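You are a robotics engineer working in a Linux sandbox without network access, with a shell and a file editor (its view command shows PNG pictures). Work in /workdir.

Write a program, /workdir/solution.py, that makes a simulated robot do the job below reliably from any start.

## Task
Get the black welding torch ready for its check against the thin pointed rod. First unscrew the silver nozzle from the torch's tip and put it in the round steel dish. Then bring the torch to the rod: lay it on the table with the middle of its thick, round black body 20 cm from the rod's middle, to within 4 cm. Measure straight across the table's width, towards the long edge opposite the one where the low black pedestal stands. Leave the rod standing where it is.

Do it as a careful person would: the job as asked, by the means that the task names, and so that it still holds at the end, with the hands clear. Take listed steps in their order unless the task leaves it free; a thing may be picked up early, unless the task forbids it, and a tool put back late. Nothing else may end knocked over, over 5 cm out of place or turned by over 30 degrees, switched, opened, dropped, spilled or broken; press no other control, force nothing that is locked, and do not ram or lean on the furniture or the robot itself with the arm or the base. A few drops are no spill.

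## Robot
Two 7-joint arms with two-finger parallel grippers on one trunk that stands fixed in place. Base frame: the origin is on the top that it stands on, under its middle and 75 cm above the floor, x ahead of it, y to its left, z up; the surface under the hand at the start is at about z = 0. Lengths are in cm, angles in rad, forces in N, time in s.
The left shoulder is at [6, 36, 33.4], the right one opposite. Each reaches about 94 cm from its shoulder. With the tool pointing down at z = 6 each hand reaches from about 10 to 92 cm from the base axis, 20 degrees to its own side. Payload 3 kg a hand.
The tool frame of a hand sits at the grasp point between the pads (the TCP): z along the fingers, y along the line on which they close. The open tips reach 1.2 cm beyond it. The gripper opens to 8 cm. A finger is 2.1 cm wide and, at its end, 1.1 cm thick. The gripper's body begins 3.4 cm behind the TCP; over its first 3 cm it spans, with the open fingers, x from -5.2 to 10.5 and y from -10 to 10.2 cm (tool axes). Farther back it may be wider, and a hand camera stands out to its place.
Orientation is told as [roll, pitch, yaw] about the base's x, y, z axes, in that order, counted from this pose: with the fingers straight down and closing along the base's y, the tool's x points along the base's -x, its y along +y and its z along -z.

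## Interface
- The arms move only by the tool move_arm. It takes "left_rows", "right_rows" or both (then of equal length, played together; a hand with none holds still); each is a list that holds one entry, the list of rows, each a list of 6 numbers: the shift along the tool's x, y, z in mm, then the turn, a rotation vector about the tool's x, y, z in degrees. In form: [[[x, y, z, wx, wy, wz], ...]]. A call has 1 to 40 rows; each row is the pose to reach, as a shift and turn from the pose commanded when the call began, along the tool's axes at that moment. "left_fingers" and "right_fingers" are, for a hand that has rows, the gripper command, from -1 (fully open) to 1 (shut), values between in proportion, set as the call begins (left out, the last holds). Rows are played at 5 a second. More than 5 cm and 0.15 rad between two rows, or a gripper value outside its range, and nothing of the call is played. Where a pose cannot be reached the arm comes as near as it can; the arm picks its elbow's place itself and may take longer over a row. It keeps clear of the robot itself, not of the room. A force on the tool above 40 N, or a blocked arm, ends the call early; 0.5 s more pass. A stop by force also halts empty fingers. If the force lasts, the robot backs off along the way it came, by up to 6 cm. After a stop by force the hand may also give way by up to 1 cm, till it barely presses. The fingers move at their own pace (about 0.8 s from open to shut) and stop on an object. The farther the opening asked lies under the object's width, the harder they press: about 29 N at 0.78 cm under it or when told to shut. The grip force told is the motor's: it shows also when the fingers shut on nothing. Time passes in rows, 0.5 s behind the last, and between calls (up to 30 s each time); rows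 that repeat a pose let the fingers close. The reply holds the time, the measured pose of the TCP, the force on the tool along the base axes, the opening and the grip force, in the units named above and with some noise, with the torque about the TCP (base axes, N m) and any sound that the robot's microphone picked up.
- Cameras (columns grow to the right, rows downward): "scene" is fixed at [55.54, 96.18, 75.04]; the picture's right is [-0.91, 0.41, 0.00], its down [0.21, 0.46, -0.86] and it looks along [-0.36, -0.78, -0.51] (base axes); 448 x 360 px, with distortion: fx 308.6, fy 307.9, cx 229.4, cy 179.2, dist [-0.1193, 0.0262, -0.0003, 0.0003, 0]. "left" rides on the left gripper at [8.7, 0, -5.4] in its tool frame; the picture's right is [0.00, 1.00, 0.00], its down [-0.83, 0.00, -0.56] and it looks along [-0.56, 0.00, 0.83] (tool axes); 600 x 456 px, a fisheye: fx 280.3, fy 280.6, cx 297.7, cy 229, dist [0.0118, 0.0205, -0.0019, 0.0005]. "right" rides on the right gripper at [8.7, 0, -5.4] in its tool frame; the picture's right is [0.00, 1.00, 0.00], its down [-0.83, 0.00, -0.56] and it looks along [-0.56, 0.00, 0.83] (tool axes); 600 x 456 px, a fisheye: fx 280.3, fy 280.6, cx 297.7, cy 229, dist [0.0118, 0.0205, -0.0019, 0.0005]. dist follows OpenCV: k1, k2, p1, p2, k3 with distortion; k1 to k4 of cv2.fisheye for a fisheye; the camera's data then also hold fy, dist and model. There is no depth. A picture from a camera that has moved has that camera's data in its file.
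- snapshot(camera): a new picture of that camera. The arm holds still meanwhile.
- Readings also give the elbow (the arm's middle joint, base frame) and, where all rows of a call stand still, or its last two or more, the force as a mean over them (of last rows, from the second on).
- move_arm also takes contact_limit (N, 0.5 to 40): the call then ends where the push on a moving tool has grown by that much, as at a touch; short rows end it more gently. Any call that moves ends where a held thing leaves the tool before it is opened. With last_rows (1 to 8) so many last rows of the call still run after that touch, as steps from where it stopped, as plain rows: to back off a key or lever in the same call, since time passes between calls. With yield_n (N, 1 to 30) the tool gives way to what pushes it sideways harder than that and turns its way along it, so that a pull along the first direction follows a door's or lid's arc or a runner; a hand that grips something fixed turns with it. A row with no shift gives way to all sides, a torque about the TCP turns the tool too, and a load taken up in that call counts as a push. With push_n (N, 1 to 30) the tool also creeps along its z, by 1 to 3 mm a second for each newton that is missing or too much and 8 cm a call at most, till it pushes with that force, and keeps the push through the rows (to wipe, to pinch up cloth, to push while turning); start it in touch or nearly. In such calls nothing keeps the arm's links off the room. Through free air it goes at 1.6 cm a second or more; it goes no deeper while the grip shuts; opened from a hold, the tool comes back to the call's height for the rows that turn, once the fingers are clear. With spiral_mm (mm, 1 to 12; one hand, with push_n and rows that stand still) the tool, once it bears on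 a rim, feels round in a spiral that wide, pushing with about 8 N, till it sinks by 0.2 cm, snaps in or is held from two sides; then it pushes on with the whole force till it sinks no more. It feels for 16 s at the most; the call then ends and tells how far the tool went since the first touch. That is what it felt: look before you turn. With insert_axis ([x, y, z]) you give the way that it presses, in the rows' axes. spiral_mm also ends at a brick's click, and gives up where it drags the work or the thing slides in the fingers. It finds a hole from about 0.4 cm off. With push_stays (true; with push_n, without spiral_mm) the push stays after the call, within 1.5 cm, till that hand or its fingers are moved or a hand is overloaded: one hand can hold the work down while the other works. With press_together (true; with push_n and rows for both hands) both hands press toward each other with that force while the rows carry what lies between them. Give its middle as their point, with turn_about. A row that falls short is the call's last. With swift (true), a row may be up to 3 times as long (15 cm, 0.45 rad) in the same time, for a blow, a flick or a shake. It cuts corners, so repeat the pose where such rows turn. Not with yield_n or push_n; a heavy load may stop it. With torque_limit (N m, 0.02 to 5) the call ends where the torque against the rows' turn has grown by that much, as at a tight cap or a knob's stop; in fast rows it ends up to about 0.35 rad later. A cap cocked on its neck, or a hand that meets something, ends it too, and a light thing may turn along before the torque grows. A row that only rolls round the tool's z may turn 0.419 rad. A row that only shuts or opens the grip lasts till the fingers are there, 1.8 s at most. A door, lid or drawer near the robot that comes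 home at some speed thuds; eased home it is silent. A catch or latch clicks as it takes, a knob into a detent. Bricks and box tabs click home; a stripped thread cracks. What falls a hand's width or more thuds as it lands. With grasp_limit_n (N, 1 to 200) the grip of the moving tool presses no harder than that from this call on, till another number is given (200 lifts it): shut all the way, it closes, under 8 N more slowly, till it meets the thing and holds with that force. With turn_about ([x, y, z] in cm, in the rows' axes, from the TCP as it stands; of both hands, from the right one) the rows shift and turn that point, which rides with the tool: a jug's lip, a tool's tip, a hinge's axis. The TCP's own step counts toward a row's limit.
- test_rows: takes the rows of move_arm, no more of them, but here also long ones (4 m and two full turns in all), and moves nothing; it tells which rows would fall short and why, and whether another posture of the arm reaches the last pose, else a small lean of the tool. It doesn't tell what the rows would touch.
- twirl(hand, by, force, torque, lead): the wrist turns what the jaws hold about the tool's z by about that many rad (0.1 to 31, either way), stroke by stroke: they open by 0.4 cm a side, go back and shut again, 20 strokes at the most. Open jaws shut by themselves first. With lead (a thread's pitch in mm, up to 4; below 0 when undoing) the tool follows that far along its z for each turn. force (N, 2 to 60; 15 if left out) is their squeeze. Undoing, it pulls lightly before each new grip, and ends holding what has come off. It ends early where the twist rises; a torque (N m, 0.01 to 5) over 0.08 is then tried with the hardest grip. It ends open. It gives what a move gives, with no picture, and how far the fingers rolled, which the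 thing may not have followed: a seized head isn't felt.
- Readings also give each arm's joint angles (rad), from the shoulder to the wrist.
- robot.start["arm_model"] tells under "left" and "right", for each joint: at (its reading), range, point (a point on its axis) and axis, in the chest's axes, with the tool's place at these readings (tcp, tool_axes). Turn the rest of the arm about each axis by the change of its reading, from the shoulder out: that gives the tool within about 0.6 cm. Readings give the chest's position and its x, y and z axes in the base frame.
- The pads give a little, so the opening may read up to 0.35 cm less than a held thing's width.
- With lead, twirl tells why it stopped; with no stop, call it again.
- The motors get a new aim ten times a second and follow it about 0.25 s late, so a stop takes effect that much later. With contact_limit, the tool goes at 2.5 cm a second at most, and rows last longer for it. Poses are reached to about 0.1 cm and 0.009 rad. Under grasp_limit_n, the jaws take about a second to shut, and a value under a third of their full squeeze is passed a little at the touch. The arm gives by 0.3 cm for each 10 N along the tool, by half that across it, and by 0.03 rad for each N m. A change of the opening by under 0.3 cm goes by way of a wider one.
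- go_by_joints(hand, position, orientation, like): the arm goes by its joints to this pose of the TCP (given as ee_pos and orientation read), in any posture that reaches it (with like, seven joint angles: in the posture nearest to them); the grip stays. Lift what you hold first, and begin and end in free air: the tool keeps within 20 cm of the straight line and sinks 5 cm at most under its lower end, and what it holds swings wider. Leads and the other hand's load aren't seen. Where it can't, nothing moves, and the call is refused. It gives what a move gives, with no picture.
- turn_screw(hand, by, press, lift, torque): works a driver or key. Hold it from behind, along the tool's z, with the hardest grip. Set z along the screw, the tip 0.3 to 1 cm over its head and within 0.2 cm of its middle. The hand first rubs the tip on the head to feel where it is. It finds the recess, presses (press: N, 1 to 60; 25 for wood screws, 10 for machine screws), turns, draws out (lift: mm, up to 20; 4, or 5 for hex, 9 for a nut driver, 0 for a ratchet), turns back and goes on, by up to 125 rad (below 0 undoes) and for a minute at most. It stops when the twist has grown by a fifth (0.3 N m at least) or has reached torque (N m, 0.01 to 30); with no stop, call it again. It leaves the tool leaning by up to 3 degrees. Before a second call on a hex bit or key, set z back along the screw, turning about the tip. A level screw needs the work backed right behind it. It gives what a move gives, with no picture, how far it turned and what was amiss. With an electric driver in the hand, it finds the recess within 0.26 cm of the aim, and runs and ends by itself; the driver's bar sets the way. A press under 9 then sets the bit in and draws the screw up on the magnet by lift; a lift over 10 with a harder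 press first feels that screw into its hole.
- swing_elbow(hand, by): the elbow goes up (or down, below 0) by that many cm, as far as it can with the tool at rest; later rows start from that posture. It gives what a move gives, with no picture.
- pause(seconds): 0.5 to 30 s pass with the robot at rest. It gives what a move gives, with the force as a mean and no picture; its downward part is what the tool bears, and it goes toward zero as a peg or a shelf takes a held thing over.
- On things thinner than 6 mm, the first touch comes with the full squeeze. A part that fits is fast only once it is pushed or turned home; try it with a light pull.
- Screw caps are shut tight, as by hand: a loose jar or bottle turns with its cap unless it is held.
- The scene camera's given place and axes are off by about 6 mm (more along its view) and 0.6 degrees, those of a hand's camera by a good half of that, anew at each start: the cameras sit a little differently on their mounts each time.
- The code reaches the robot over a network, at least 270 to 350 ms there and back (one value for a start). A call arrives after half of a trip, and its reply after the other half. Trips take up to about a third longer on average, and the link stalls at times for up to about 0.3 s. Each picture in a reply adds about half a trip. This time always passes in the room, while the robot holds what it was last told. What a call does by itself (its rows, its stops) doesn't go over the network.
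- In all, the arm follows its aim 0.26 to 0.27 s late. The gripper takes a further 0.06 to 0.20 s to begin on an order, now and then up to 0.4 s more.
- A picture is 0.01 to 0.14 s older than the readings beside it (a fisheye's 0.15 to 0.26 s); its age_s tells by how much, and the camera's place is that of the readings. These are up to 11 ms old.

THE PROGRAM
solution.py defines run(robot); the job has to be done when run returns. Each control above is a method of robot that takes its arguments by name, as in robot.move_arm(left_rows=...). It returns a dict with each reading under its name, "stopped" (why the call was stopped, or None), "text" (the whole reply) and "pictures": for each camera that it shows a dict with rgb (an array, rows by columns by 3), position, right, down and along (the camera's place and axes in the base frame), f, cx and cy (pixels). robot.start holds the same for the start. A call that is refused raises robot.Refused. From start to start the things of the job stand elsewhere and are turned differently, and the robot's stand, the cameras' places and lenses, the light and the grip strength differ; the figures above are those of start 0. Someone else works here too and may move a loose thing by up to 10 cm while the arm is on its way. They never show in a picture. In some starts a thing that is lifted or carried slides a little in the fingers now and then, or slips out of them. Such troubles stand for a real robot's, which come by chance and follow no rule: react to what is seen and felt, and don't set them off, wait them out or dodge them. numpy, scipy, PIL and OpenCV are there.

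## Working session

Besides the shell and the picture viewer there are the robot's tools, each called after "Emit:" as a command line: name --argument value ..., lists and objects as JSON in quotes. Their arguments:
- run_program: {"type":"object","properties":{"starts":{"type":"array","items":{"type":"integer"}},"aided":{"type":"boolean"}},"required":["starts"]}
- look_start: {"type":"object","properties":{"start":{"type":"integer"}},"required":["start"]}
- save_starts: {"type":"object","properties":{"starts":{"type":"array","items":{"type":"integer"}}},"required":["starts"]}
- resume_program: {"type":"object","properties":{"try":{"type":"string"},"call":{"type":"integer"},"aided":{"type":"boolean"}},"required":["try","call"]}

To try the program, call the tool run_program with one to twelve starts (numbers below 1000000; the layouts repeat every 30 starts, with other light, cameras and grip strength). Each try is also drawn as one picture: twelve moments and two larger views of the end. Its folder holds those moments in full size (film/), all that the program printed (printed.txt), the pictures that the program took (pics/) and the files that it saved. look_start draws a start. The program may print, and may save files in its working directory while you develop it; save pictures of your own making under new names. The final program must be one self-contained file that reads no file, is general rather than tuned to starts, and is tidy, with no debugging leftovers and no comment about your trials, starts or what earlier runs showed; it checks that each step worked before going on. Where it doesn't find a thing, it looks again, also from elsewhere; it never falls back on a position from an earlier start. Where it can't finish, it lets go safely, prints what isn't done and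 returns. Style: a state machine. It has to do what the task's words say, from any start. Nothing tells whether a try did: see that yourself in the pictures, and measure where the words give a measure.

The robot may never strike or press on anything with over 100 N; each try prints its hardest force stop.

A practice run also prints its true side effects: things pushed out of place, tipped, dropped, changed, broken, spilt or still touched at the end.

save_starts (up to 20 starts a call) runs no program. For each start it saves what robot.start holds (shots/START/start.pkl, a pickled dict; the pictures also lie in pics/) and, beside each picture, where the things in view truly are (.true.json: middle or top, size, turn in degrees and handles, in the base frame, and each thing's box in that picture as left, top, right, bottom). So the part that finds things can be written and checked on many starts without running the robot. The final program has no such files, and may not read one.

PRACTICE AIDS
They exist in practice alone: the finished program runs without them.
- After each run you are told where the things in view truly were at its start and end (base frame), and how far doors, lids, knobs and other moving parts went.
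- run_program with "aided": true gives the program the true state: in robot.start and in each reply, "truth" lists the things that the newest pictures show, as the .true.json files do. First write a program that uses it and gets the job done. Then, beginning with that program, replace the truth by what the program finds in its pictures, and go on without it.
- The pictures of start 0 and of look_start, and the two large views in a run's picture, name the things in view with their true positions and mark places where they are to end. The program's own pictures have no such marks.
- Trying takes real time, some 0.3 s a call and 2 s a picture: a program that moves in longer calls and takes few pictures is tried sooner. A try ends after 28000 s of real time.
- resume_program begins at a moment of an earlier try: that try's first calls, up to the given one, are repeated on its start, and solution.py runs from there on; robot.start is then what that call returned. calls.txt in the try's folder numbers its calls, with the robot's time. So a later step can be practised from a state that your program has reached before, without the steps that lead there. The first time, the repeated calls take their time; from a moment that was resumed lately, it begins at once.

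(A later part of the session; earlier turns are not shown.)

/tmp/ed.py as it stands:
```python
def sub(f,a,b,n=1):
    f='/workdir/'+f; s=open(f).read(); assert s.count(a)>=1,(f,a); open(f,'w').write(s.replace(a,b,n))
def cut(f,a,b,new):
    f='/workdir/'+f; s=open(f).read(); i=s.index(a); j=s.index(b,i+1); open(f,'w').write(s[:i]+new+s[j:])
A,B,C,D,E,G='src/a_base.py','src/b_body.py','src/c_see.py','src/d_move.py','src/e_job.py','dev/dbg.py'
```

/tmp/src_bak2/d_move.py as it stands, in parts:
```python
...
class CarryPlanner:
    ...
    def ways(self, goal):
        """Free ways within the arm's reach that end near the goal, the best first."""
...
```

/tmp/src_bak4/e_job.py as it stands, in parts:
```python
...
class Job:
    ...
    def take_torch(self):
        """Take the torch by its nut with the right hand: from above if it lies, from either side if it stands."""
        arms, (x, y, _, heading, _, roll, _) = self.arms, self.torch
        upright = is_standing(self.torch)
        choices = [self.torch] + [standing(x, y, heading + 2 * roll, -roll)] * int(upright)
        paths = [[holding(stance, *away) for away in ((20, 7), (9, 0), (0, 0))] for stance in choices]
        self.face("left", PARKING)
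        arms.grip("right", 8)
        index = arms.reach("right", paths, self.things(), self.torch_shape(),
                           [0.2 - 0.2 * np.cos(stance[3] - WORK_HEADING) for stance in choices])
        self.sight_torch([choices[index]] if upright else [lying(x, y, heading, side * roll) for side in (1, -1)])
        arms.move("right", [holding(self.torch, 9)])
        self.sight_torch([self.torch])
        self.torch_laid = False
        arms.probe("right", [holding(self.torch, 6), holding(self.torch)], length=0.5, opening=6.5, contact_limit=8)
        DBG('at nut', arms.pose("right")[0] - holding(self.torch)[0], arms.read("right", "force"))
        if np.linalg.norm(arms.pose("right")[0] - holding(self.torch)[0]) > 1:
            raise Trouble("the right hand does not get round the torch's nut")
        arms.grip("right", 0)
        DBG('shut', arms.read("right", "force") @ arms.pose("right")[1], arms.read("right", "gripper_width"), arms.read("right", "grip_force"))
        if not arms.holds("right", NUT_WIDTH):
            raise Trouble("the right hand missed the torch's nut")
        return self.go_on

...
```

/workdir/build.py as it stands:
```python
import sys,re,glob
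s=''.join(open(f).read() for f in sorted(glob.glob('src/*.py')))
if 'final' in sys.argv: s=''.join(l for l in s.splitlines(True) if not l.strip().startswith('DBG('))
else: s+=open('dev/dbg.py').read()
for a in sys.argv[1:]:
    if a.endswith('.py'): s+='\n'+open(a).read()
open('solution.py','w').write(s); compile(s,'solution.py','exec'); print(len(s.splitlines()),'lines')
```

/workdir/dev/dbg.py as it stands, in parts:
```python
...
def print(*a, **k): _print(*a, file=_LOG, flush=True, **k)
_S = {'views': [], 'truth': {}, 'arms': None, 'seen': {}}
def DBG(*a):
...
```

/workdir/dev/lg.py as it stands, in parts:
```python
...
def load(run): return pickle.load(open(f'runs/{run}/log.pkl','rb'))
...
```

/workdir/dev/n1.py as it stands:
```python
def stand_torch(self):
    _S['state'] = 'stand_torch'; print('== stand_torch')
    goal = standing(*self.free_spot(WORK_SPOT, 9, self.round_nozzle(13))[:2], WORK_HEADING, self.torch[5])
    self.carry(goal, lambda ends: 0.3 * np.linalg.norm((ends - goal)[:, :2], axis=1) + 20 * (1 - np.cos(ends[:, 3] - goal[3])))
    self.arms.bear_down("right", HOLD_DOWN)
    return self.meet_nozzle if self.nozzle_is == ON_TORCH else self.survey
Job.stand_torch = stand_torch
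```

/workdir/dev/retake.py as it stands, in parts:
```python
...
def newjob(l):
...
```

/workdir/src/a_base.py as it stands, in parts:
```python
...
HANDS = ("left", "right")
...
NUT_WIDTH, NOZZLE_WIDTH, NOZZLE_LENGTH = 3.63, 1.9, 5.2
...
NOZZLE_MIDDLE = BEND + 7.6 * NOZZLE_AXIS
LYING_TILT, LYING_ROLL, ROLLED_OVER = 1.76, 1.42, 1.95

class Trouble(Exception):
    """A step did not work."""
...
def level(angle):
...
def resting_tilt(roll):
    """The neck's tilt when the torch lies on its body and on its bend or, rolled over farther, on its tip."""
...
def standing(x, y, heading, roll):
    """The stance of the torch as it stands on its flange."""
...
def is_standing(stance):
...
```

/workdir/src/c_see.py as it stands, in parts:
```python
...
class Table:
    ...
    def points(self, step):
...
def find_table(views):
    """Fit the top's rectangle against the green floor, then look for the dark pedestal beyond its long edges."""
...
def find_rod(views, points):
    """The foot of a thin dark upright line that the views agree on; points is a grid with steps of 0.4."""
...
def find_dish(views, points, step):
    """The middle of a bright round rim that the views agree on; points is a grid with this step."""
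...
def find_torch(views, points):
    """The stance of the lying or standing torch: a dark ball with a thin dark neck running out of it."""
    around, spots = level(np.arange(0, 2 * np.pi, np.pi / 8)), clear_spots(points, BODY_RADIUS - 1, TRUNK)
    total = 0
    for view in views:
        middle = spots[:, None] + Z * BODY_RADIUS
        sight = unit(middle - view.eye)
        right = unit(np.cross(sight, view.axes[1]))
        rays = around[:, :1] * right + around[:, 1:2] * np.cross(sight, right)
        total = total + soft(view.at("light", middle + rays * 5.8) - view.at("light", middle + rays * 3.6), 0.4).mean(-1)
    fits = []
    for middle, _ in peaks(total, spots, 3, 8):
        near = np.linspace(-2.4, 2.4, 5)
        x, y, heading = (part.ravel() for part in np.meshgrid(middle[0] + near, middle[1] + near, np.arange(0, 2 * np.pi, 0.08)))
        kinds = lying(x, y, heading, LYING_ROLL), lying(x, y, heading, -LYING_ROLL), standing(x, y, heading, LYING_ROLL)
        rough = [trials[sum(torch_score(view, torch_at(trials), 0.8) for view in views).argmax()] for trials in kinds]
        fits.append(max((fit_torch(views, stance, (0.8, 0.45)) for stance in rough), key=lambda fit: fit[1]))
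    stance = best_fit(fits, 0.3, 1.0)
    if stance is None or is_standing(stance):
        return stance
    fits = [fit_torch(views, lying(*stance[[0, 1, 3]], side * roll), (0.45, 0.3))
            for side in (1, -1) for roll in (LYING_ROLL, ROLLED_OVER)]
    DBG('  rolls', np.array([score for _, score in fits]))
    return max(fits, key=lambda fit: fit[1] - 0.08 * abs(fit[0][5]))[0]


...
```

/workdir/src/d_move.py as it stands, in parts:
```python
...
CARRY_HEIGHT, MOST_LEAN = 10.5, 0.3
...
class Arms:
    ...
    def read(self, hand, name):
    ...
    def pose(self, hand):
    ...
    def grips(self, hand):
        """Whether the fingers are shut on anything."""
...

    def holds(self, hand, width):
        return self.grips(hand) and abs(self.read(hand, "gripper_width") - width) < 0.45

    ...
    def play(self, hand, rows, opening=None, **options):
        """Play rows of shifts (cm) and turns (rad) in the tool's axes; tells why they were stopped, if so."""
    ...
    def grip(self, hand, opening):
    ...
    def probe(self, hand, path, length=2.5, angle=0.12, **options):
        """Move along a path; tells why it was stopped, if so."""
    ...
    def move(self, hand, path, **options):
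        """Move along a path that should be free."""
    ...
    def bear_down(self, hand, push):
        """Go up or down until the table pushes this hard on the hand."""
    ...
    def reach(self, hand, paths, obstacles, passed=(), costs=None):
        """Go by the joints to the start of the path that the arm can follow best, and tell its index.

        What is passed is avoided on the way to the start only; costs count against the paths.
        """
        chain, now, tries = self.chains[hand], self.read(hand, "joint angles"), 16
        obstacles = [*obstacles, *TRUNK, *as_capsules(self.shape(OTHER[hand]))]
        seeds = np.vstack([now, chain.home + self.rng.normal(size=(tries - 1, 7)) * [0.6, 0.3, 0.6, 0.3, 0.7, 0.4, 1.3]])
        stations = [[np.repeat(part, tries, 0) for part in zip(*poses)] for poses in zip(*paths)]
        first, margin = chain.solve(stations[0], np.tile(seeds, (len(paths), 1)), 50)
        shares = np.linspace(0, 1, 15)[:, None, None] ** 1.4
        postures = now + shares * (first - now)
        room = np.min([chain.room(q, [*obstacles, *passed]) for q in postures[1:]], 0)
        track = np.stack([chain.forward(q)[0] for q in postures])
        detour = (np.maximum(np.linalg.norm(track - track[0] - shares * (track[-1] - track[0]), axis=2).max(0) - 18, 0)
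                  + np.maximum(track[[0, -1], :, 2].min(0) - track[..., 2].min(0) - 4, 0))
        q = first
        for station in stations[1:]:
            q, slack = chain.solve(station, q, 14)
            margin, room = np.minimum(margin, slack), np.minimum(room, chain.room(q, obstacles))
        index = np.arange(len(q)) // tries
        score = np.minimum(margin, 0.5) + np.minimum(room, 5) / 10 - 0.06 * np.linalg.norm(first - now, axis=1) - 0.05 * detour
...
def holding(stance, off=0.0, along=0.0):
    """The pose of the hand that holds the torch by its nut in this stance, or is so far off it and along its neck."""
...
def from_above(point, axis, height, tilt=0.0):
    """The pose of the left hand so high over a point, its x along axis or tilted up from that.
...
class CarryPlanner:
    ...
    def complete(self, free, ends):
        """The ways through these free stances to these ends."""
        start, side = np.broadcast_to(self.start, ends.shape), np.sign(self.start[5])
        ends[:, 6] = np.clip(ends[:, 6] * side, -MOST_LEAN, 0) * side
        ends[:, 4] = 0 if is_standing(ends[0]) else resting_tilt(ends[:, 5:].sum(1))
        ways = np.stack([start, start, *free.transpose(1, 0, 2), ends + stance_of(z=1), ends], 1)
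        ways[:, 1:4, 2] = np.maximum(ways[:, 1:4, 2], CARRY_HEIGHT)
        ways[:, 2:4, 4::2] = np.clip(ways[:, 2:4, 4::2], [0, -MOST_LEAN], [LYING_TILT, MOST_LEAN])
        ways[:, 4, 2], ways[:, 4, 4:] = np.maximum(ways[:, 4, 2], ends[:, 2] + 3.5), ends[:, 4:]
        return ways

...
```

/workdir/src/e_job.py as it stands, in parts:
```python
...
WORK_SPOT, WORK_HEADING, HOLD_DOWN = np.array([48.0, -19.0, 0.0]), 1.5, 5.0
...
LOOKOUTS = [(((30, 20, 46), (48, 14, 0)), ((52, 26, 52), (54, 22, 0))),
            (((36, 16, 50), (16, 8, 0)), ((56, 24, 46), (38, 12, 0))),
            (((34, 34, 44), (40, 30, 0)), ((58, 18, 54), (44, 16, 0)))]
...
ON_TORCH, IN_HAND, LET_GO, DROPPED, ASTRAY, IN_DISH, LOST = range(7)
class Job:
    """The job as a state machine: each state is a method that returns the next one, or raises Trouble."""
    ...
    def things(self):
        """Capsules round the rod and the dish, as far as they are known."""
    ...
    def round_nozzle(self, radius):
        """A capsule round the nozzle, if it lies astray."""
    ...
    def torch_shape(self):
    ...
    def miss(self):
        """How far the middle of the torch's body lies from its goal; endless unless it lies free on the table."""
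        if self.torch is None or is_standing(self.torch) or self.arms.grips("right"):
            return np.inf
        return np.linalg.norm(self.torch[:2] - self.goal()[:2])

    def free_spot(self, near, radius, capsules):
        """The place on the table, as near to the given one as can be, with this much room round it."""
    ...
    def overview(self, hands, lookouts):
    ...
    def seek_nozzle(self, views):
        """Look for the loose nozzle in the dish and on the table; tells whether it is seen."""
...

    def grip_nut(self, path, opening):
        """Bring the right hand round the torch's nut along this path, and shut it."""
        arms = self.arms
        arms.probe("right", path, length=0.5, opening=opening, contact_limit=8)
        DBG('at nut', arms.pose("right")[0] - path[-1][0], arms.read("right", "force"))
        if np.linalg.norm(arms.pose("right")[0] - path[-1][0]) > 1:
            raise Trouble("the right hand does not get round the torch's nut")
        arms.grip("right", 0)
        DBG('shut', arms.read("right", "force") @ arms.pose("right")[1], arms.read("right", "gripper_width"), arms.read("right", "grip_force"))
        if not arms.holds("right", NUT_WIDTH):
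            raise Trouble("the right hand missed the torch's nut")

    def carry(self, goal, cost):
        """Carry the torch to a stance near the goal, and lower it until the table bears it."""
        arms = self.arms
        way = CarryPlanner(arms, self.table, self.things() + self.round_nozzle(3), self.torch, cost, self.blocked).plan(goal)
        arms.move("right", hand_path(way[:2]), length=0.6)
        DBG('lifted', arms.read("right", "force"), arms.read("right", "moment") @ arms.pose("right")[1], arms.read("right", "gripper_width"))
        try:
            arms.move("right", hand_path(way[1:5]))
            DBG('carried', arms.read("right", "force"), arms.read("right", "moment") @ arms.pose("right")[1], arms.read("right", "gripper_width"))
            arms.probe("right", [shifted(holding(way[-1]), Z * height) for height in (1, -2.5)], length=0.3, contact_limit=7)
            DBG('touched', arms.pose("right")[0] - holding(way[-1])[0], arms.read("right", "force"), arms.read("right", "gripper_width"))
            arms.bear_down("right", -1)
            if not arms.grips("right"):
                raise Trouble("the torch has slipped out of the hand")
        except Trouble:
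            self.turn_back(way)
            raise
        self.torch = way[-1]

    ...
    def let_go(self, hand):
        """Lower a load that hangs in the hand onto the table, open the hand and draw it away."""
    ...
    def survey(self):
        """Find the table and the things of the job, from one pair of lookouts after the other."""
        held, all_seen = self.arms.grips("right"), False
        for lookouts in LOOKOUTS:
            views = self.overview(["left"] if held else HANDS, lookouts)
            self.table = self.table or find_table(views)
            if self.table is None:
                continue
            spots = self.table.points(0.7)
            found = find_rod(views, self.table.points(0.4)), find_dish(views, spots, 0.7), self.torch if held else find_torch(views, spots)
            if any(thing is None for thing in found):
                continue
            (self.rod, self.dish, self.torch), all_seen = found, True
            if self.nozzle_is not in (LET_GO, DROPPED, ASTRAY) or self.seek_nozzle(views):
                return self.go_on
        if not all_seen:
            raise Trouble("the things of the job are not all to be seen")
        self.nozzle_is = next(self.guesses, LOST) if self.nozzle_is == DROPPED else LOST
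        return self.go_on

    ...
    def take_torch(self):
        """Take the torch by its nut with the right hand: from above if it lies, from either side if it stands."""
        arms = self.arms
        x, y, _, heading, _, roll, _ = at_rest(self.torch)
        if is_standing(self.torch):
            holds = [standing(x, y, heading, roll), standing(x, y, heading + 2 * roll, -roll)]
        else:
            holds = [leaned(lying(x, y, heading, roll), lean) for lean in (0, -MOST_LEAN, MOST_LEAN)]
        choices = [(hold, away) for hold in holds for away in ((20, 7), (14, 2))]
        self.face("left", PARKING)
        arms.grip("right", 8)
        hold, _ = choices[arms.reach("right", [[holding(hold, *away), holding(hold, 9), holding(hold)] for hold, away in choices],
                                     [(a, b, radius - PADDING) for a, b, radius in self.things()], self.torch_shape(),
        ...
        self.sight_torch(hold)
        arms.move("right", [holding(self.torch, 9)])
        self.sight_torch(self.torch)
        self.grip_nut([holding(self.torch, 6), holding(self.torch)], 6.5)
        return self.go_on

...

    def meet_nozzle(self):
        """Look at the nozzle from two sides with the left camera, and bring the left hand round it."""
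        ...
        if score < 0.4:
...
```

```bash
cd /workdir && python3 - <<'EOF'
exec(open('/tmp/ed.py').read())
cut(E,'''    def grip_nut(''','''    def carry(''','')
sub(E,'''        self.grip_nut([holding(self.torch, 6), holding(self.torch)], 6.5)
''','''        arms.probe("right", [holding(self.torch, 6), holding(self.torch)], length=0.5, opening=6.5, contact_limit=8)
        DBG('at nut', arms.pose("right")[0] - holding(self.torch)[0], arms.read("right", "force"))
        if np.linalg.norm(arms.pose("right")[0] - holding(self.torch)[0]) > 1:
            raise Trouble("the right hand does not get round the torch's nut")
        arms.grip("right", 0)
        DBG('shut', arms.read("right", "force") @ arms.pose("right")[1], arms.read("right", "gripper_width"), arms.read("right", "grip_force"))
        if not arms.holds("right", NUT_WIDTH):
            raise Trouble("the right hand missed the torch's nut")
''')
cut(E,'''    def stand_torch(''','''    def meet_nozzle''','''    def stand_torch(self):
        """Stand the torch on its flange between the arms, and hold it down; if it has shifted in the hand, take it anew."""
        arms, leeway = self.arms, 1.0 if is_standing(self.torch) else 0.45
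        goal = standing(*self.free_spot(WORK_SPOT, 9, self.round_nozzle(13))[:2], WORK_HEADING, self.torch[5])
        self.carry(goal, lambda ends: 0.3 * np.linalg.norm((ends - goal)[:, :2], axis=1) + 20 * (1 - np.cos(ends[:, 3] - goal[3])))
        if abs((arms.pose("right")[0] - holding(self.torch)[0])[2]) > leeway or not arms.holds("right", NUT_WIDTH, 0.15):
            self.let_go("right")
            return self.take_torch
        arms.bear_down("right", HOLD_DOWN)
        return self.meet_nozzle if self.nozzle_is == ON_TORCH else self.survey

''')
sub(D,'''    def holds(self, hand, width):
        return self.grips(hand) and abs(self.read(hand, "gripper_width") - width) < 0.45''','''    def holds(self, hand, width, within=0.45):
        return self.grips(hand) and abs(self.read(hand, "gripper_width") - width) < within''')
EOF
f(){ echo "## $1"; awk "/== $2/{f=1} f" runs/073_start$1/log.txt | grep -v "^    *reach\|test \|pull\|stroke\|drawn\|back off\|gas nozzle" | head -$3 | cut -c1-170; }; f 350 lay_torch 24; f 370 stand_torch 22; f 353 lay_torch 20 | tail -11
```

```text
## 350
== lay_torch call 161 t 345.9
    carry [[52.0, -26.0, 14.6, 1.3, 0.7], [22.1, -1.7, 18.5, 0.5, 1.4], [20.8, 9.2, 14.5, 0.7, 1.8]] [19.03  3.48  4.9   0.95  1.76  1.42  0.  ] score -4.54 282
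    lifted [  0.    0.7 -12. ] [-0.01  0.02 -0.01] 3.64
    SOUND 166 heard: thud
   DROPPED BY TEST [31.16 -0.92 19.49]
== recover call 167 t 379.9
== survey call 171 t 390.4
      TRUE welding torch [34.  19.1  2.3] 151.0 122
      fit [39.   2.8  0. ] 0.9 0.26
      fit [44.35 37.13  0.  ] 0.74 0.19
      fit [25.43 17.03  4.9   0.01  1.76  1.42  0.  ] 0.4 0.23
      rolls [0.36 0.46 0.35 0.52]
== take_torch call 180 t 401.9
    sight [25.45 17.04  4.9   0.03  1.64 -1.95  0.  ] 0.63 moved [ 0.05  0.07  0.   -0.  ]
    sight [25.43 17.02  4.9   0.03  1.64 -1.95  0.  ] 0.67 moved [-0.02 -0.02  0.    0.01]
    stop 187 move_arm stopped in row 18 (right hand): the force on the tool changed by as much as was asked; the
    at nut [0.12 0.1  1.49] [0.5 0.3 1. ]
Trouble: the right hand does not get round the torch's nut
== recover call 187 t 425.8
== survey call 190 t 436.1
    REFUSED 191 go_by_joints it found no way there; nothing moved
    REFUSED 192 go_by_joints it found no way there; nothing moved
    REFUSED 193 go_by_joints it found no way there; nothing moved
    REFUSED 194 go_by_joints it found no way there; nothing moved
## 370
== stand_torch call 17 t 39.8
    carry [[51.4, -35.3, 10.5, 1.7, 1.4], [50.4, -30.3, 10.5, 1.7, 1.0], [49.5, -20.1, 10.2, 1.5, 0.0]] [ 48.03 -19.     6.65   1.5    0.     1.42   0.  ] score -2.3 309
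    lifted [ -0.5   1.1 -12. ] [-0.02 -0.59 -0.01] 3.62
    SOUND 21 heard: thud
   DROPPED BY TEST [ 50.01 -22.66  15.85]
== recover call 22 t 72.8
== survey call 26 t 83.9
      TRUE welding torch [43.6  0.4  2.7] -178.0 117
    no way [0.73 0.73 0.73] [1.64 1.65 1.81] [-1.89 -1.68 -1.14]
    no way [1.26 1.26 1.27] [-0.97 -0.97  0.85] [-1.57 -1.57 -1.56]
      fit [39.4 -0.8  0. ] 0.27 0.22
      fit [40.22 37.15  0.  ] 0.63 0.25
      fit [38.8  -7.36  4.9   0.66  1.76 -1.42  0.  ] 0.42 0.21
      rolls [0.35 0.45 0.35 0.5 ]
    no way [1.03 1.03 1.04] [1.73 1.73 1.82] [-0.93 -0.92 -0.92]
    no way [1.22 1.23 1.23] [0.4  1.42 1.48] [-1.59 -1.58 -1.57]
      fit [39.4 -0.4  0. ] 0.28 0.21
      fit [40.25 37.1   0.  ] 0.55 0.25
      fit [38.86 -7.28  4.9   0.99  1.76  1.42  0.  ] 0.42 0.21
      rolls [0.34 0.35 0.31 0.33]
    no way [0.72 0.74 0.75] [-1.22 -1.22 -1.21] [-1.22 -1.22 -1.21]
    no way [1.19 1.21 1.22] [-0.61 -0.32  0.09] [-1.43 -1.43 -1.42]
      TRUE welding torch [61.9 -0.1  3.7] -84.0 93
    no way [0.72 0.72 0.73] [-1.99 -1.71 -1.71] [-2.12 -2.09 -1.99]
    no way [1.25 1.25 1.25] [-1.28 -1.04 -0.85] [-1.94 -1.94 -1.94]
      fit [41.8  9.   0. ] 0.93 0.37
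      fit [52.79 44.01  0.  ] 0.71 0.23
      fit [53.88 -3.58  4.9   0.82  1.76  1.42  0.  ] 0.51 0.24
      rolls [0.47 0.33 0.42 0.3 ]
== take_torch call 156 t 365.6
    no way [-0.09 -0.09 -0.09] [10.68 10.69 10.81] [-0.91 -0.9  -0.9 ]
Trouble: the right arm finds no free way
== recover call 158 t 380.3
```

```bash
cd /workdir && cat > /tmp/face.py <<'EOF'
__name__='x'; exec(open('dev/retake.py').read())
def DBG(*a): print(*[round(float(x), 2) if isinstance(x, (float, np.floating)) else x for x in a])
for run,n0,l in (('073_start370',26,10),('073_start353',148,23)):
    L=load(run); J=newjob(l)
    for n,name,r in L['calls']:
        if n0-6<=n<=n0+3: print(n,name,r['left_ee_pos'],r['right_ee_pos'],r['right_gripper_width'])
EOF
python3 /tmp/face.py; grep -A12 "== recover" runs/073_start370/log.txt | head -12 | cut -c1-150
```

```text
mount [-0.26  0.26  0.4 ] 0.68
mount [-0.4   0.29  0.42] 0.61
20 move_arm [43.22, 38.86, 39.8] [50.01, -22.63, 15.9] 3.62
21 move_arm [43.21, 38.87, 39.81] [50.01, -22.66, 15.86] 8.0
22 move_arm [43.21, 38.86, 39.81] [50.01, -22.66, 15.85] 0.0
23 pause [43.21, 38.86, 39.81] [50.01, -22.66, 15.85] 0.0
24 move_arm [43.21, 38.86, 39.81] [50.01, -22.66, 15.85] 2.41
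26 move_arm [43.21, 38.86, 39.81] [50.6, -27.51, 26.88] 2.41
27 go_by_joints [37.29, 19.08, 38.88] [50.59, -27.51, 26.87] 2.41
mount [-0.26  0.26  0.4 ] 0.68
mount [-0.4   0.29  0.42] 0.61
144 move_arm [43.15, 38.8, 39.86] [47.89, -18.89, 16.96] 3.63
145 move_arm [43.14, 38.81, 39.86] [46.88, -10.44, 15.71] 0.0
146 pause [43.14, 38.81, 39.86] [46.88, -10.47, 15.7] 0.0
147 move_arm [43.14, 38.8, 39.86] [46.88, -10.47, 15.69] 2.4
149 move_arm [43.14, 38.8, 39.86] [52.71, -6.87, 25.51] 2.4
150 go_by_joints [37.22, 18.98, 39.01] [52.7, -6.88, 25.51] 2.4
== recover call 22 t 72.8
    back off right [355.9, 553.3, 365.4, 657.2]
    test every row is i h
== survey call 26 t 83.9
    reach left 6 margin 0.47 room 17.1 [-0.06 -0.04 -0.18  1.97  0.27  2.04 -0.43] [-0.19 -0.61  0.47  2.41  0.43  1.51  0.09]
      TRUE welding torch [43.6  0.4  2.7] -178.0 117
      TRUE gas nozzle [55.2 12.1  2. ] -178.0 116
    no way [0.73 0.73 0.73] [1.64 1.65 1.81] [-1.89 -1.68 -1.14]
    reach left 6 margin 1.16 room 17.3 [-0.2  -0.61  0.48  2.41  0.43  1.51  0.09] [-0.13  0.25  0.32  1.47  0.1   1.97  0.19]
    no way [1.26 1.26 1.27] [-0.97 -0.97  0.85] [-1.57 -1.57 -1.56]
      fit [39.4 -0.8  0. ] 0.27 0.22
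      fit [40.22 37.15  0.  ] 0.63 0.25
```

```bash
cd /workdir && python3 - <<'EOF'
exec(open('/tmp/ed.py').read())
sub(D,'''        room = np.min([chain.room(q, [*obstacles, *passed]) for q in postures[1:]], 0)
''','''        room = np.array([chain.room(q, [*obstacles, *passed]) for q in postures])
        room = (room + np.maximum(1 - room[0], 0) * (1 - shares[..., 0]))[1:].min(0)
''')
sub(D,'''        What is passed is avoided on the way to the start only; costs count against the paths.
''','''        What is passed is avoided on the way to the start only, and an arm that is in a tight spot may leave it.
        Costs count against the paths.
''')
sub(A,'LYING_TILT, LYING_ROLL, ROLLED_OVER = 1.76, 1.42, 1.95','LYING_TILT, LYING_ROLL, ROLLED_OVER = 1.76, 1.42, (1.95, 2.5)')
sub(C,'for roll in (LYING_ROLL, ROLLED_OVER)]','for roll in (LYING_ROLL, *ROLLED_OVER)]')
cut(E,'''        held, all_seen = self.arms.grips("right"), False''','''        self.nozzle_is = next(''','''        held, torch_seen = self.arms.grips("right"), False
        for lookouts in LOOKOUTS:
            views = self.overview(["left"] if held else HANDS, lookouts)
            self.table = self.table or find_table(views)
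            if self.table is None:
                continue
            spots = self.table.points(0.7)
            found = find_rod(views, self.table.points(0.4)), find_dish(views, spots, 0.7), self.torch if held else find_torch(views, spots)
            self.rod, self.dish, self.torch = (old if new is None else new for new, old in zip(found, (self.rod, self.dish, self.torch)))
            torch_seen |= found[2] is not None
            if all(thing is not None for thing in found) and (self.nozzle_is not in (LET_GO, DROPPED, ASTRAY) or self.seek_nozzle(views)):
                return self.go_on
        if self.rod is None or self.dish is None or not torch_seen:
            raise Trouble("the things of the job are not all to be seen")
''')
sub(E,'''        self.nozzle_is = next(self.guesses, LOST) if self.nozzle_is == DROPPED else LOST
''','''        if self.nozzle_is in (LET_GO, DROPPED, ASTRAY) and not self.seek_nozzle(views):
            self.nozzle_is = next(self.guesses, LOST) if self.nozzle_is == DROPPED else LOST
''')
sub(E,'''        if self.torch is None or is_standing''','''        if self.rod is None or self.torch is None or is_standing''')
EOF
python3 /tmp/rolls.py later 073_start350 073_start370 073_start367 073_start371 073_start332 073_start381 | cut -c1-120; python3 /tmp/rolls.py first 068_start339 068_start334 068_start341 071_start355 071_start358 071_start354
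```

```text
[0.35 0.38 0.49 0.33 0.48 0.2 ] 350 [25.44 16.93  0.01 -1.95] 122 5.6s
[0.33 0.34 0.41 0.3  0.41 0.18] 350 [25.41 16.88  0.04 -1.95] 122 5.6s
[0.35 0.45 0.56 0.35 0.5  0.67] 370 [38.71 -7.27  0.72 -2.5 ] 117 5.3s
[0.39 0.31 0.21 0.34 0.3  0.22] 381 [51.11 -9.81  1.24  1.42] 72 5.6s
[0.42 0.32 0.27 0.36 0.3  0.29] 381 [51.11 -9.79  1.24  1.42] 72 5.5s
[0.45 0.45 0.36 0.39 0.4  0.33] 339 [ 51.63 -35.69   1.96   1.42] 92 5.1s
[0.53 0.51 0.4  0.44 0.45 0.39] 334 [ 51.89 -35.46   1.96   1.42] 92 5.1s
[0.44 0.41 0.34 0.36 0.35 0.33] 341 [ 51.64 -40.37   1.97   1.42] 92 4.7s
[0.45 0.4  0.33 0.37 0.35 0.32] 355 [ 51.75 -35.57   1.95   1.42] 92 4.4s
[0.4  0.36 0.31 0.35 0.32 0.29] 358 [ 51.31 -30.52   2.     1.42] 92 4.5s
[0.45 0.34 0.3  0.38 0.3  0.27] 354 [ 51.76 -30.68   1.97   1.42] 92 4.4s
```

```bash
cd /workdir && python3 - <<'EOF'
exec(open('/tmp/ed.py').read())
sub(C,'side * roll), (0.45, 0.3))','side * roll), (0.8, 0.45, 0.3))')
EOF
python3 /tmp/rolls.py later 073_start350 073_start370 072_start350 073_start332 | cut -c1-120; python3 /tmp/rolls.py first 068_start339 068_start334 068_start341 071_start355 071_start358 071_start354 071_start346 068_start335
```

```text
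[0.35 0.41 0.49 0.3  0.48 0.62] 350 [25.55 17.04  0.03 -2.5 ] 122 5.1s
[0.33 0.36 0.41 0.26 0.41 0.48] 350 [25.56 16.91  0.04 -2.5 ] 122 5.3s
[0.35 0.45 0.56 0.35 0.5  0.67] 370 [38.7  -7.27  0.72 -2.5 ] 117 5.3s
[0.36 0.45 0.32 0.43 0.54 0.33] 350 [23.24  5.24  0.73 -1.95] 110 5.3s
[0.36 0.46 0.32 0.42 0.55 0.33] 350 [23.22  5.24  0.73 -1.95] 110 5.1s
[0.45 0.45 0.36 0.39 0.4  0.33] 339 [ 51.63 -35.69   1.96   1.42] 92 5.7s
[0.53 0.51 0.4  0.44 0.45 0.39] 334 [ 51.89 -35.47   1.96   1.42] 92 5.6s
[0.44 0.41 0.34 0.36 0.35 0.33] 341 [ 51.66 -40.38   1.97   1.42] 92 5.5s
[0.45 0.4  0.33 0.37 0.35 0.32] 355 [ 51.75 -35.55   1.95   1.42] 92 5.5s
[0.4  0.36 0.31 0.35 0.32 0.29] 358 [ 51.3  -30.54   2.     1.42] 92 5.7s
[0.45 0.34 0.3  0.38 0.3  0.27] 354 [ 51.76 -30.69   1.97   1.42] 92 5.5s
[0.45 0.37 0.31 0.38 0.34 0.3 ] 346 [ 51.93 -40.62   1.97   1.42] 92 5.5s
[0.43 0.35 0.27 0.37 0.3  0.25] 335 [ 51.71 -30.6    1.99   1.42] 92 5.5s
```

```bash
cd /workdir && python3 - <<'EOF'
exec(open('/tmp/ed.py').read())
sub(D,'''        ways[:, 2:4, 4::2] = np.clip(ways[:, 2:4, 4::2], [0, -MOST_LEAN], [LYING_TILT, MOST_LEAN])
''','''        ways[:, 2:4, 6] = np.clip(ways[:, 2:4, 6], -MOST_LEAN, MOST_LEAN)
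        ways[:, 2:4, 4] = np.clip(ways[:, 2:4, 4], 0, resting_tilt(ways[:, 2:4, 5:].sum(-1)))
''')
EOF
cat > dev/f5.py <<'EOF'
# the nozzle is let fall from a little height over the table, once
_pn = Job.place_nozzle
def place_nozzle(self):
    if _S.get('f5'): return _pn(self)
    _S['f5'] = True; arms = self.arms
    near = np.array([[45, 15, 0], [40, 0, 0], [58, -2, 0], [30, 25, 0]])[int(self.dish[0] * 1.0) % 4]
    spot = self.free_spot(near, 9, self.torch_shape()) + Z * 1.5
    paths = [[from_above(spot, axis, height) for height in (16, 8, 3)] for axis in level(np.arange(8) * np.pi / 4)]
    arms.move("left", paths[arms.reach("left", paths, self.things() + self.torch_shape())])
    arms.play("left", np.zeros((4, 6)), 8); arms.play("left", np.zeros((5, 6)), 0)
    print('MODE nozzle let fall at', spot); raise Trouble("test drop")
Job.place_nozzle = place_nozzle
EOF
python3 build.py dev/f5.py
```

```text
1407 lines
```

Emit:
run_program --starts '[390,391,394,398,403,406]' --aided true

```text
start 390: the program ran to its end; ended at 521 s after 226 calls; force stops 0; side effects: none; picture: runs/075_start390/film.png
truly, at the start (base frame, cm): welding torch middle [48.3, -3.2, 3.9], turned 26.0 degrees; gas nozzle middle [34.1, 4.6, 1.1], turned 26.0 degrees; steel parts dish middle [20.8, 23.2, 2.1], turned 100.0 degrees; welding table top top [7.1, 7.1, 0.0], turned -45.0 degrees
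truly, at the end (base frame, cm): welding torch middle [-6.0, -12.7, 4.6], turned 20.0 degrees; gas nozzle middle [20.0, 20.7, 2.4], turned 81.0 degrees; steel parts dish middle [20.8, 23.2, 2.1], turned 100.0 degrees; welding table top top [7.1, 7.1, 0.0], turned -45.0 degrees
MODE nozzle let fall at [42.97 13.58  1.5 ]
Trouble: test drop
Trouble: the right arm was stopped: stopped in row 1 (right hand): the force on the tool changed by as much as

start 391: the program ran to its end; ended at 438 s after 188 calls; force stops 0; side effects: none; picture: runs/075_start391/film.png
truly, at the start (base frame, cm): welding torch middle [51.9, -21.4, 3.9], turned -19.0 degrees; gas nozzle middle [47.4, -5.9, 1.1], turned -19.0 degrees; steel parts dish middle [48.1, 40.1, 2.1], turned -72.0 degrees; welding table top top [30.0, 15.0, 0.0], turned -90.0 degrees; contact tip middle [50.6, 40.9, 1.7], turned 33.0 degrees; contact tip middle [49.0, 40.4, 1.7], turned 28.0 degrees; contact tip middle [47.3, 39.8, 1.7], turned 23.0 degrees; contact tip middle [45.7, 39.3, 1.7], turned 18.0 degrees
truly, at the end (base frame, cm): welding torch middle [15.2, -1.7, 3.8], turned 173.0 degrees; gas nozzle middle [48.5, 36.6, 2.4], turned -70.0 degrees; steel parts dish middle [48.1, 40.1, 2.1], turned -72.0 degrees; welding table top top [30.0, 15.0, 0.0], turned -90.0 degrees; thin pointed rod middle [34.0, 7.8, 6.9], turned -78.0 degrees; contact tip middle [45.7, 39.3, 1.7], turned 18.0 degrees; contact tip middle [47.3, 39.8, 1.7], turned 23.0 degrees; contact tip middle [49.0, 40.4, 1.7], turned 28.0 degrees; contact tip middle [50.6, 40.9, 1.7], turned 33.0 degrees
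MODE nozzle let fall at [30.  25.   1.5]
Trouble: test drop
    check [13.28  7.17  4.9  -0.99  1.76  1.42  0.  ] [33.87  7.74  0.  ] 0.7

start 394: the program ran to its end; ended at 497 s after 208 calls; force stops 1, the hardest at 40 N; side effects: none; picture: runs/075_start394/film.png
truly, at the start (base frame, cm): welding torch middle [51.9, -26.4, 3.9], turned -19.0 degrees; gas nozzle middle [47.4, -10.9, 1.1], turned -19.0 degrees; steel parts dish middle [28.6, 25.9, 2.1], turned -159.0 degrees; welding table top top [30.0, 10.0, 0.0], turned -90.0 degrees; thin pointed rod middle [31.5, -5.4, 6.9], turned -78.0 degrees
truly, at the end (base frame, cm): welding torch middle [49.8, -22.8, 14.8], turned -74.0 degrees; gas nozzle middle [35.8, 23.1, 1.0], turned -40.0 degrees; steel parts dish middle [28.6, 25.9, 2.1], turned -159.0 degrees; welding table top top [30.0, 10.0, 0.0], turned -90.0 degrees
MODE nozzle let fall at [45.  15.   1.5]
Trouble: test drop
Trouble: the left hand does not feel the nozzle
Trouble: the left arm finds no free way
Trouble: the left arm finds no free way
Not done: the nozzle is not seen in the dish.
Not done: the torch does not lie at its place by the rod.

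start 398: the program ran to its end; ended at 420 s after 177 calls; force stops 0; side effects: none; picture: runs/075_start398/film.png
truly, at the start (base frame, cm): welding torch middle [51.9, -21.4, 3.9], turned -19.0 degrees; gas nozzle middle [47.4, -5.9, 1.1], turned -19.0 degrees; steel parts dish middle [42.9, 43.0, 2.1], turned 178.0 degrees; welding table top top [30.0, 15.0, 0.0], turned -90.0 degrees; thin pointed rod middle [31.0, -11.7, 6.9], turned -78.0 degrees; contact tip middle [42.8, 40.4, 1.7], turned -77.0 degrees; contact tip middle [42.9, 42.1, 1.7], turned -82.0 degrees; contact tip middle [42.9, 43.8, 1.7], turned -87.0 degrees; contact tip middle [43.0, 45.5, 1.7], turned -92.0 degrees
truly, at the end (base frame, cm): welding torch middle [19.1, -8.0, 3.8], turned -82.0 degrees; gas nozzle middle [46.4, 42.1, 2.4], turned -5.0 degrees; steel parts dish middle [42.9, 43.0, 2.1], turned 178.0 degrees; welding table top top [30.0, 15.0, 0.0], turned -90.0 degrees; thin pointed rod middle [31.0, -11.7, 6.9], turned -78.0 degrees; contact tip middle [42.8, 40.4, 1.7], turned -77.0 degrees; contact tip middle [42.9, 42.1, 1.7], turned -82.0 degrees; contact tip middle [42.9, 43.8, 1.7], turned -87.0 degrees; contact tip middle [43.0, 45.5, 1.7], turned -92.0 degrees
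MODE nozzle let fall at [58.  -2.   1.5]
Trouble: test drop
    check [ 10.94 -12.46   4.9    0.86   1.76   1.42   0.  ] [ 31.07 -11.98   0.  ] 0.51

start 403: the program ran to its end; ended at 476 s after 204 calls; force stops 0; side effects: none; picture: runs/075_start403/film.png
truly, at the start (base frame, cm): welding torch middle [51.9, -21.4, 3.9], turned -19.0 degrees; gas nozzle middle [47.4, -5.9, 1.1], turned -19.0 degrees; steel parts dish middle [54.0, 33.3, 2.1], turned -44.0 degrees; welding table top top [30.0, 15.0, 0.0], turned -90.0 degrees; contact tip middle [52.3, 31.5, 1.7], turned 46.0 degrees; contact tip middle [53.4, 32.7, 1.7], turned 51.0 degrees; contact tip middle [54.6, 34.0, 1.7], turned 56.0 degrees; contact tip middle [55.8, 35.2, 1.7], turned 61.0 degrees; thin pointed rod middle [32.4, 22.0, 6.9], turned -78.0 degrees
truly, at the end (base frame, cm): welding torch middle [10.9, 11.6, 3.8], turned 137.0 degrees; gas nozzle middle [55.2, 31.0, 2.4], turned 136.0 degrees; steel parts dish middle [54.0, 33.2, 2.1], turned -43.0 degrees; welding table top top [30.0, 15.0, 0.0], turned -90.0 degrees; thin pointed rod middle [32.4, 22.0, 6.9], turned -78.0 degrees; contact tip middle [52.3, 31.4, 1.7], turned 47.0 degrees; contact tip middle [53.5, 32.6, 1.7], turned 52.0 degrees; contact tip middle [54.6, 33.9, 1.7], turned 57.0 degrees; contact tip middle [55.8, 35.1, 1.7], turned 62.0 degrees
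MODE nozzle let fall at [40.   0.   1.5]
Trouble: test drop
    check [14.55 19.93  4.9  -1.61  1.76  1.42  0.  ] [32.17 21.83  0.  ] 2.8

start 406: the program ran to its end; ended at 487 s after 201 calls; force stops 0; side effects: none; picture: runs/075_start406/film.png
truly, at the start (base frame, cm): welding torch middle [51.9, -31.4, 3.9], turned -19.0 degrees; gas nozzle middle [47.4, -15.9, 1.1], turned -19.0 degrees; steel parts dish middle [28.5, 28.7, 2.1], turned 125.0 degrees; welding table top top [30.0, 5.0, 0.0], turned -90.0 degrees; thin pointed rod middle [40.2, -8.2, 6.9], turned -78.0 degrees
truly, at the end (base frame, cm): welding torch middle [26.8, -2.1, 3.8], turned -61.0 degrees; gas nozzle middle [28.4, 25.4, 2.4], turned -51.0 degrees; steel parts dish middle [28.5, 28.7, 2.1], turned 125.0 degrees; welding table top top [30.0, 5.0, 0.0], turned -90.0 degrees; thin pointed rod middle [40.2, -8.2, 6.9], turned -78.0 degrees; contact tip middle [26.4, 27.2, 1.7], turned -130.0 degrees; contact tip middle [27.8, 28.2, 1.7], turned -135.0 degrees; contact tip middle [29.2, 29.2, 1.7], turned -140.0 degrees; contact tip middle [30.6, 30.1, 1.7], turned -145.0 degrees
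MODE nozzle let fall at [45.  15.   1.5]
Trouble: test drop
    check [20.67 -8.88  4.9   1.22  1.76  1.42  0.  ] [40.31 -8.34  0.  ] 0.8
```

```bash
cd /workdir && f(){ echo "## $1"; awk "/== $2/{f=1} f" runs/075_start$1/log.txt | grep -v "^    *reach\|test \|pull\|stroke\|drawn\|back off" | head -$3 | cut -c1-190; }; f 390 lay_torch 24; f 394 place_nozzle 1; awk "/MODE/{f=1} f" runs/075_start394/log.txt | grep -v "^    *reach\|test \|pull\|stroke\|drawn\|back off" | head -40 | cut -c1-150; grep -n "passed its limit" runs/075_start394/log.txt | cut -c1-150
```

```text
## 390
== lay_torch call 179 t 401.9
    carry [[35.4, -24.9, 24.7, 2.5, 0.6], [21.8, -13.4, 33.3, 3.1, 0.6], [-6.5, -19.1, 26.1, 2.9, 1.8]] [  1.39 -20.01   4.9    2.99   1.76   1.42   0.  ] score -10.84 28
    carry [[42.4, -19.4, 18.5, 2.3, 1.2], [11.3, -13.4, 33.7, 3.2, 0.7], [-6.5, -18.4, 26.4, 2.7, 1.8]] [  1.49 -19.72   4.9    2.66   1.78   1.42  -0.08] score -12.5 103
    lifted [ -0.1  -0.1 -12.2] [ 0.03 -0.08  0.03] 3.63
    carried [  0.2  -1.3 -11.5] [-0.05 -0.73  0.09] 3.63
    stop 186 move_arm stopped in row 22 (right hand): the force on the tool changed by as much as was asked; the
    touched [-1.54  0.2   4.6 ] [ -2.    2.2 -12.9] 3.63
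      bear [ -2.    2.2 -12.9] [ -5.78 -16.54   8.14]
      bear [ -0.8   1.  -12.8] [ -5.73 -16.55   7.78]
      bear [ -0.8   0.4 -11.7] [ -5.7  -16.54   7.44]
      bear [-1.5  1.9 -9.6] [ -5.69 -16.56   7.2 ]
      bear [ -1.6   1.6 -11. ] [ -5.7  -16.52   6.91]
      bear [-3.   3.9 -9.6] [ -5.71 -16.54   6.65]
      bear [-3.5  3.3 -9.6] [ -5.73 -16.52   6.35]
      bear [-2.2  1.9 -9.5] [ -5.74 -16.52   6.04]
      bear [-3.3  4.1 -8.5] [ -5.71 -16.53   5.92]
      bear [-3.4  4.5 -9. ] [ -5.71 -16.55   5.71]
      bear [-2.9  4.4 -7.9] [ -5.68 -16.56   5.38]
      bear [-2.2  3.1 -9.3] [ -5.71 -16.56   5.03]
      bear [ -2.3   2.  -10.4] [ -5.7  -16.54   4.82]
      bear [ -1.7   1.8 -10.5] [ -5.67 -16.51   4.54]
    stop 201 move_arm stopped in row 1 (right hand): the force on the tool changed by as much as was asked; the 
Trouble: the right arm was stopped: stopped in row 1 (right hand): the force on the tool changed by as much as was asked; the commanded pose now lies on the row's line, as far along as the t
== recover call 201 t 469.7
## 394
MODE nozzle let fall at [45.  15.   1.5]
== recover call 113 t 260.9
== survey call 121 t 289.1
      TRUE gas nozzle [35.8 23.1  1. ] -40.0 90
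      fit [31.6 -5.6  0. ] 0.78 0.22
      fit [28.59 25.63  0.  ] 0.66 0.19
      fit [ 48.4  -19.28   6.65   1.6    0.     1.42   0.  ] 0.6 0.25
      fit [35.71 22.81  1.    0.89] 0.4 0.26
      in dish [27.74 21.63  2.4   2.85] 0.18 2
      fit [31.6 -5.6  0. ] 0.79 0.34
      fit [28.61 25.63  0.  ] 0.63 0.17
      fit [ 48.31 -19.23   6.65   1.64   0.     1.42   0.  ] 0.45 0.21
      fit [35.78 22.94  1.    0.96] 0.42 0.24
      in dish [27.76 21.63  2.4   2.7 ] 0.22 2
      fit [31.6 -5.6  0. ] 0.8 0.37
      fit [28.7  25.64  0.  ] 0.62 0.16
      fit [ 48.18 -18.68   6.65   2.81   0.     1.42   0.  ] 0.37 0.2
      fit [35.72 22.84  1.    0.98] 0.42 0.29
      in dish [27.85 21.64  2.4   2.85] 0.19 2
      fit [35.72 22.84  1.    0.98] 0.42 0.29
      in dish [27.85 21.64  2.4   2.85] 0.19 2
== take_torch call 148 t 343.0
    sight [ 44.12 -17.61   6.65   2.73   0.     1.42   0.  ] 0.56 moved [-4.05  1.07  0.   -0.08]
    sight [ 47.57 -18.85   6.65   2.49   0.     1.42   0.  ] 0.63 moved [ 3.44 -1.24  0.   -0.32]
    at nut [-0.04 -0.05  0.14] [ 0.3 -0.1 -0.4]
    shut [-1.26  2.45 -0.03] 3.66 25.0
== stand_torch call 156 t 369.3
    carry [[47.8, -19.4, 10.5, 2.0, 0.0], [47.4, -19.1, 10.5, 1.8, 0.0], [48.1, -18.8, 10.2, 1.7, 0.0]] [ 47.96 -19.     6.65   1.59   0.     1.42   0
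    lifted [ -0.4   0.6 -13. ] [-0.07  0.13  0.08] 3.66
    carried [  0.2  -1.2 -12. ] [-0.01 -0.03 -0.02] 3.65
    stop 160 move_arm stopped in row 12 (right hand): the force on the tool changed by as much as was asked; the
    touched [0.18 0.07 0.7 ] [  0.8   0.6 -10.3] 3.65
      bear [  0.8   0.6 -10.3] [ 48.14 -18.93  13.95]
      bear [-1.2 -2.  -3.4] [ 48.15 -18.97  13.94]
      bear [-1.9 -4.2  0.5] [ 48.13 -19.06  13.92]
== meet_nozzle call 163 t 394.7
      TRUE welding torch [ 48.8 -22.   15.1] -80.0 40
    nozzle [ 51.2  -22.05  31.66] [ 0.55 -0.32  0.77] prior [ 52.88 -19.63  31.31] [ 0.65 -0.08  0.76] 0.51
    stop 174 move_arm stopped in row 1 (left hand): the force on the tool passed its limit at 40 N (the readings
Trouble: the left hand does not feel the nozzle
154:    stop 174 move_arm stopped in row 1 (left hand): the force on the tool passed its limit at 40 N (the readings
```

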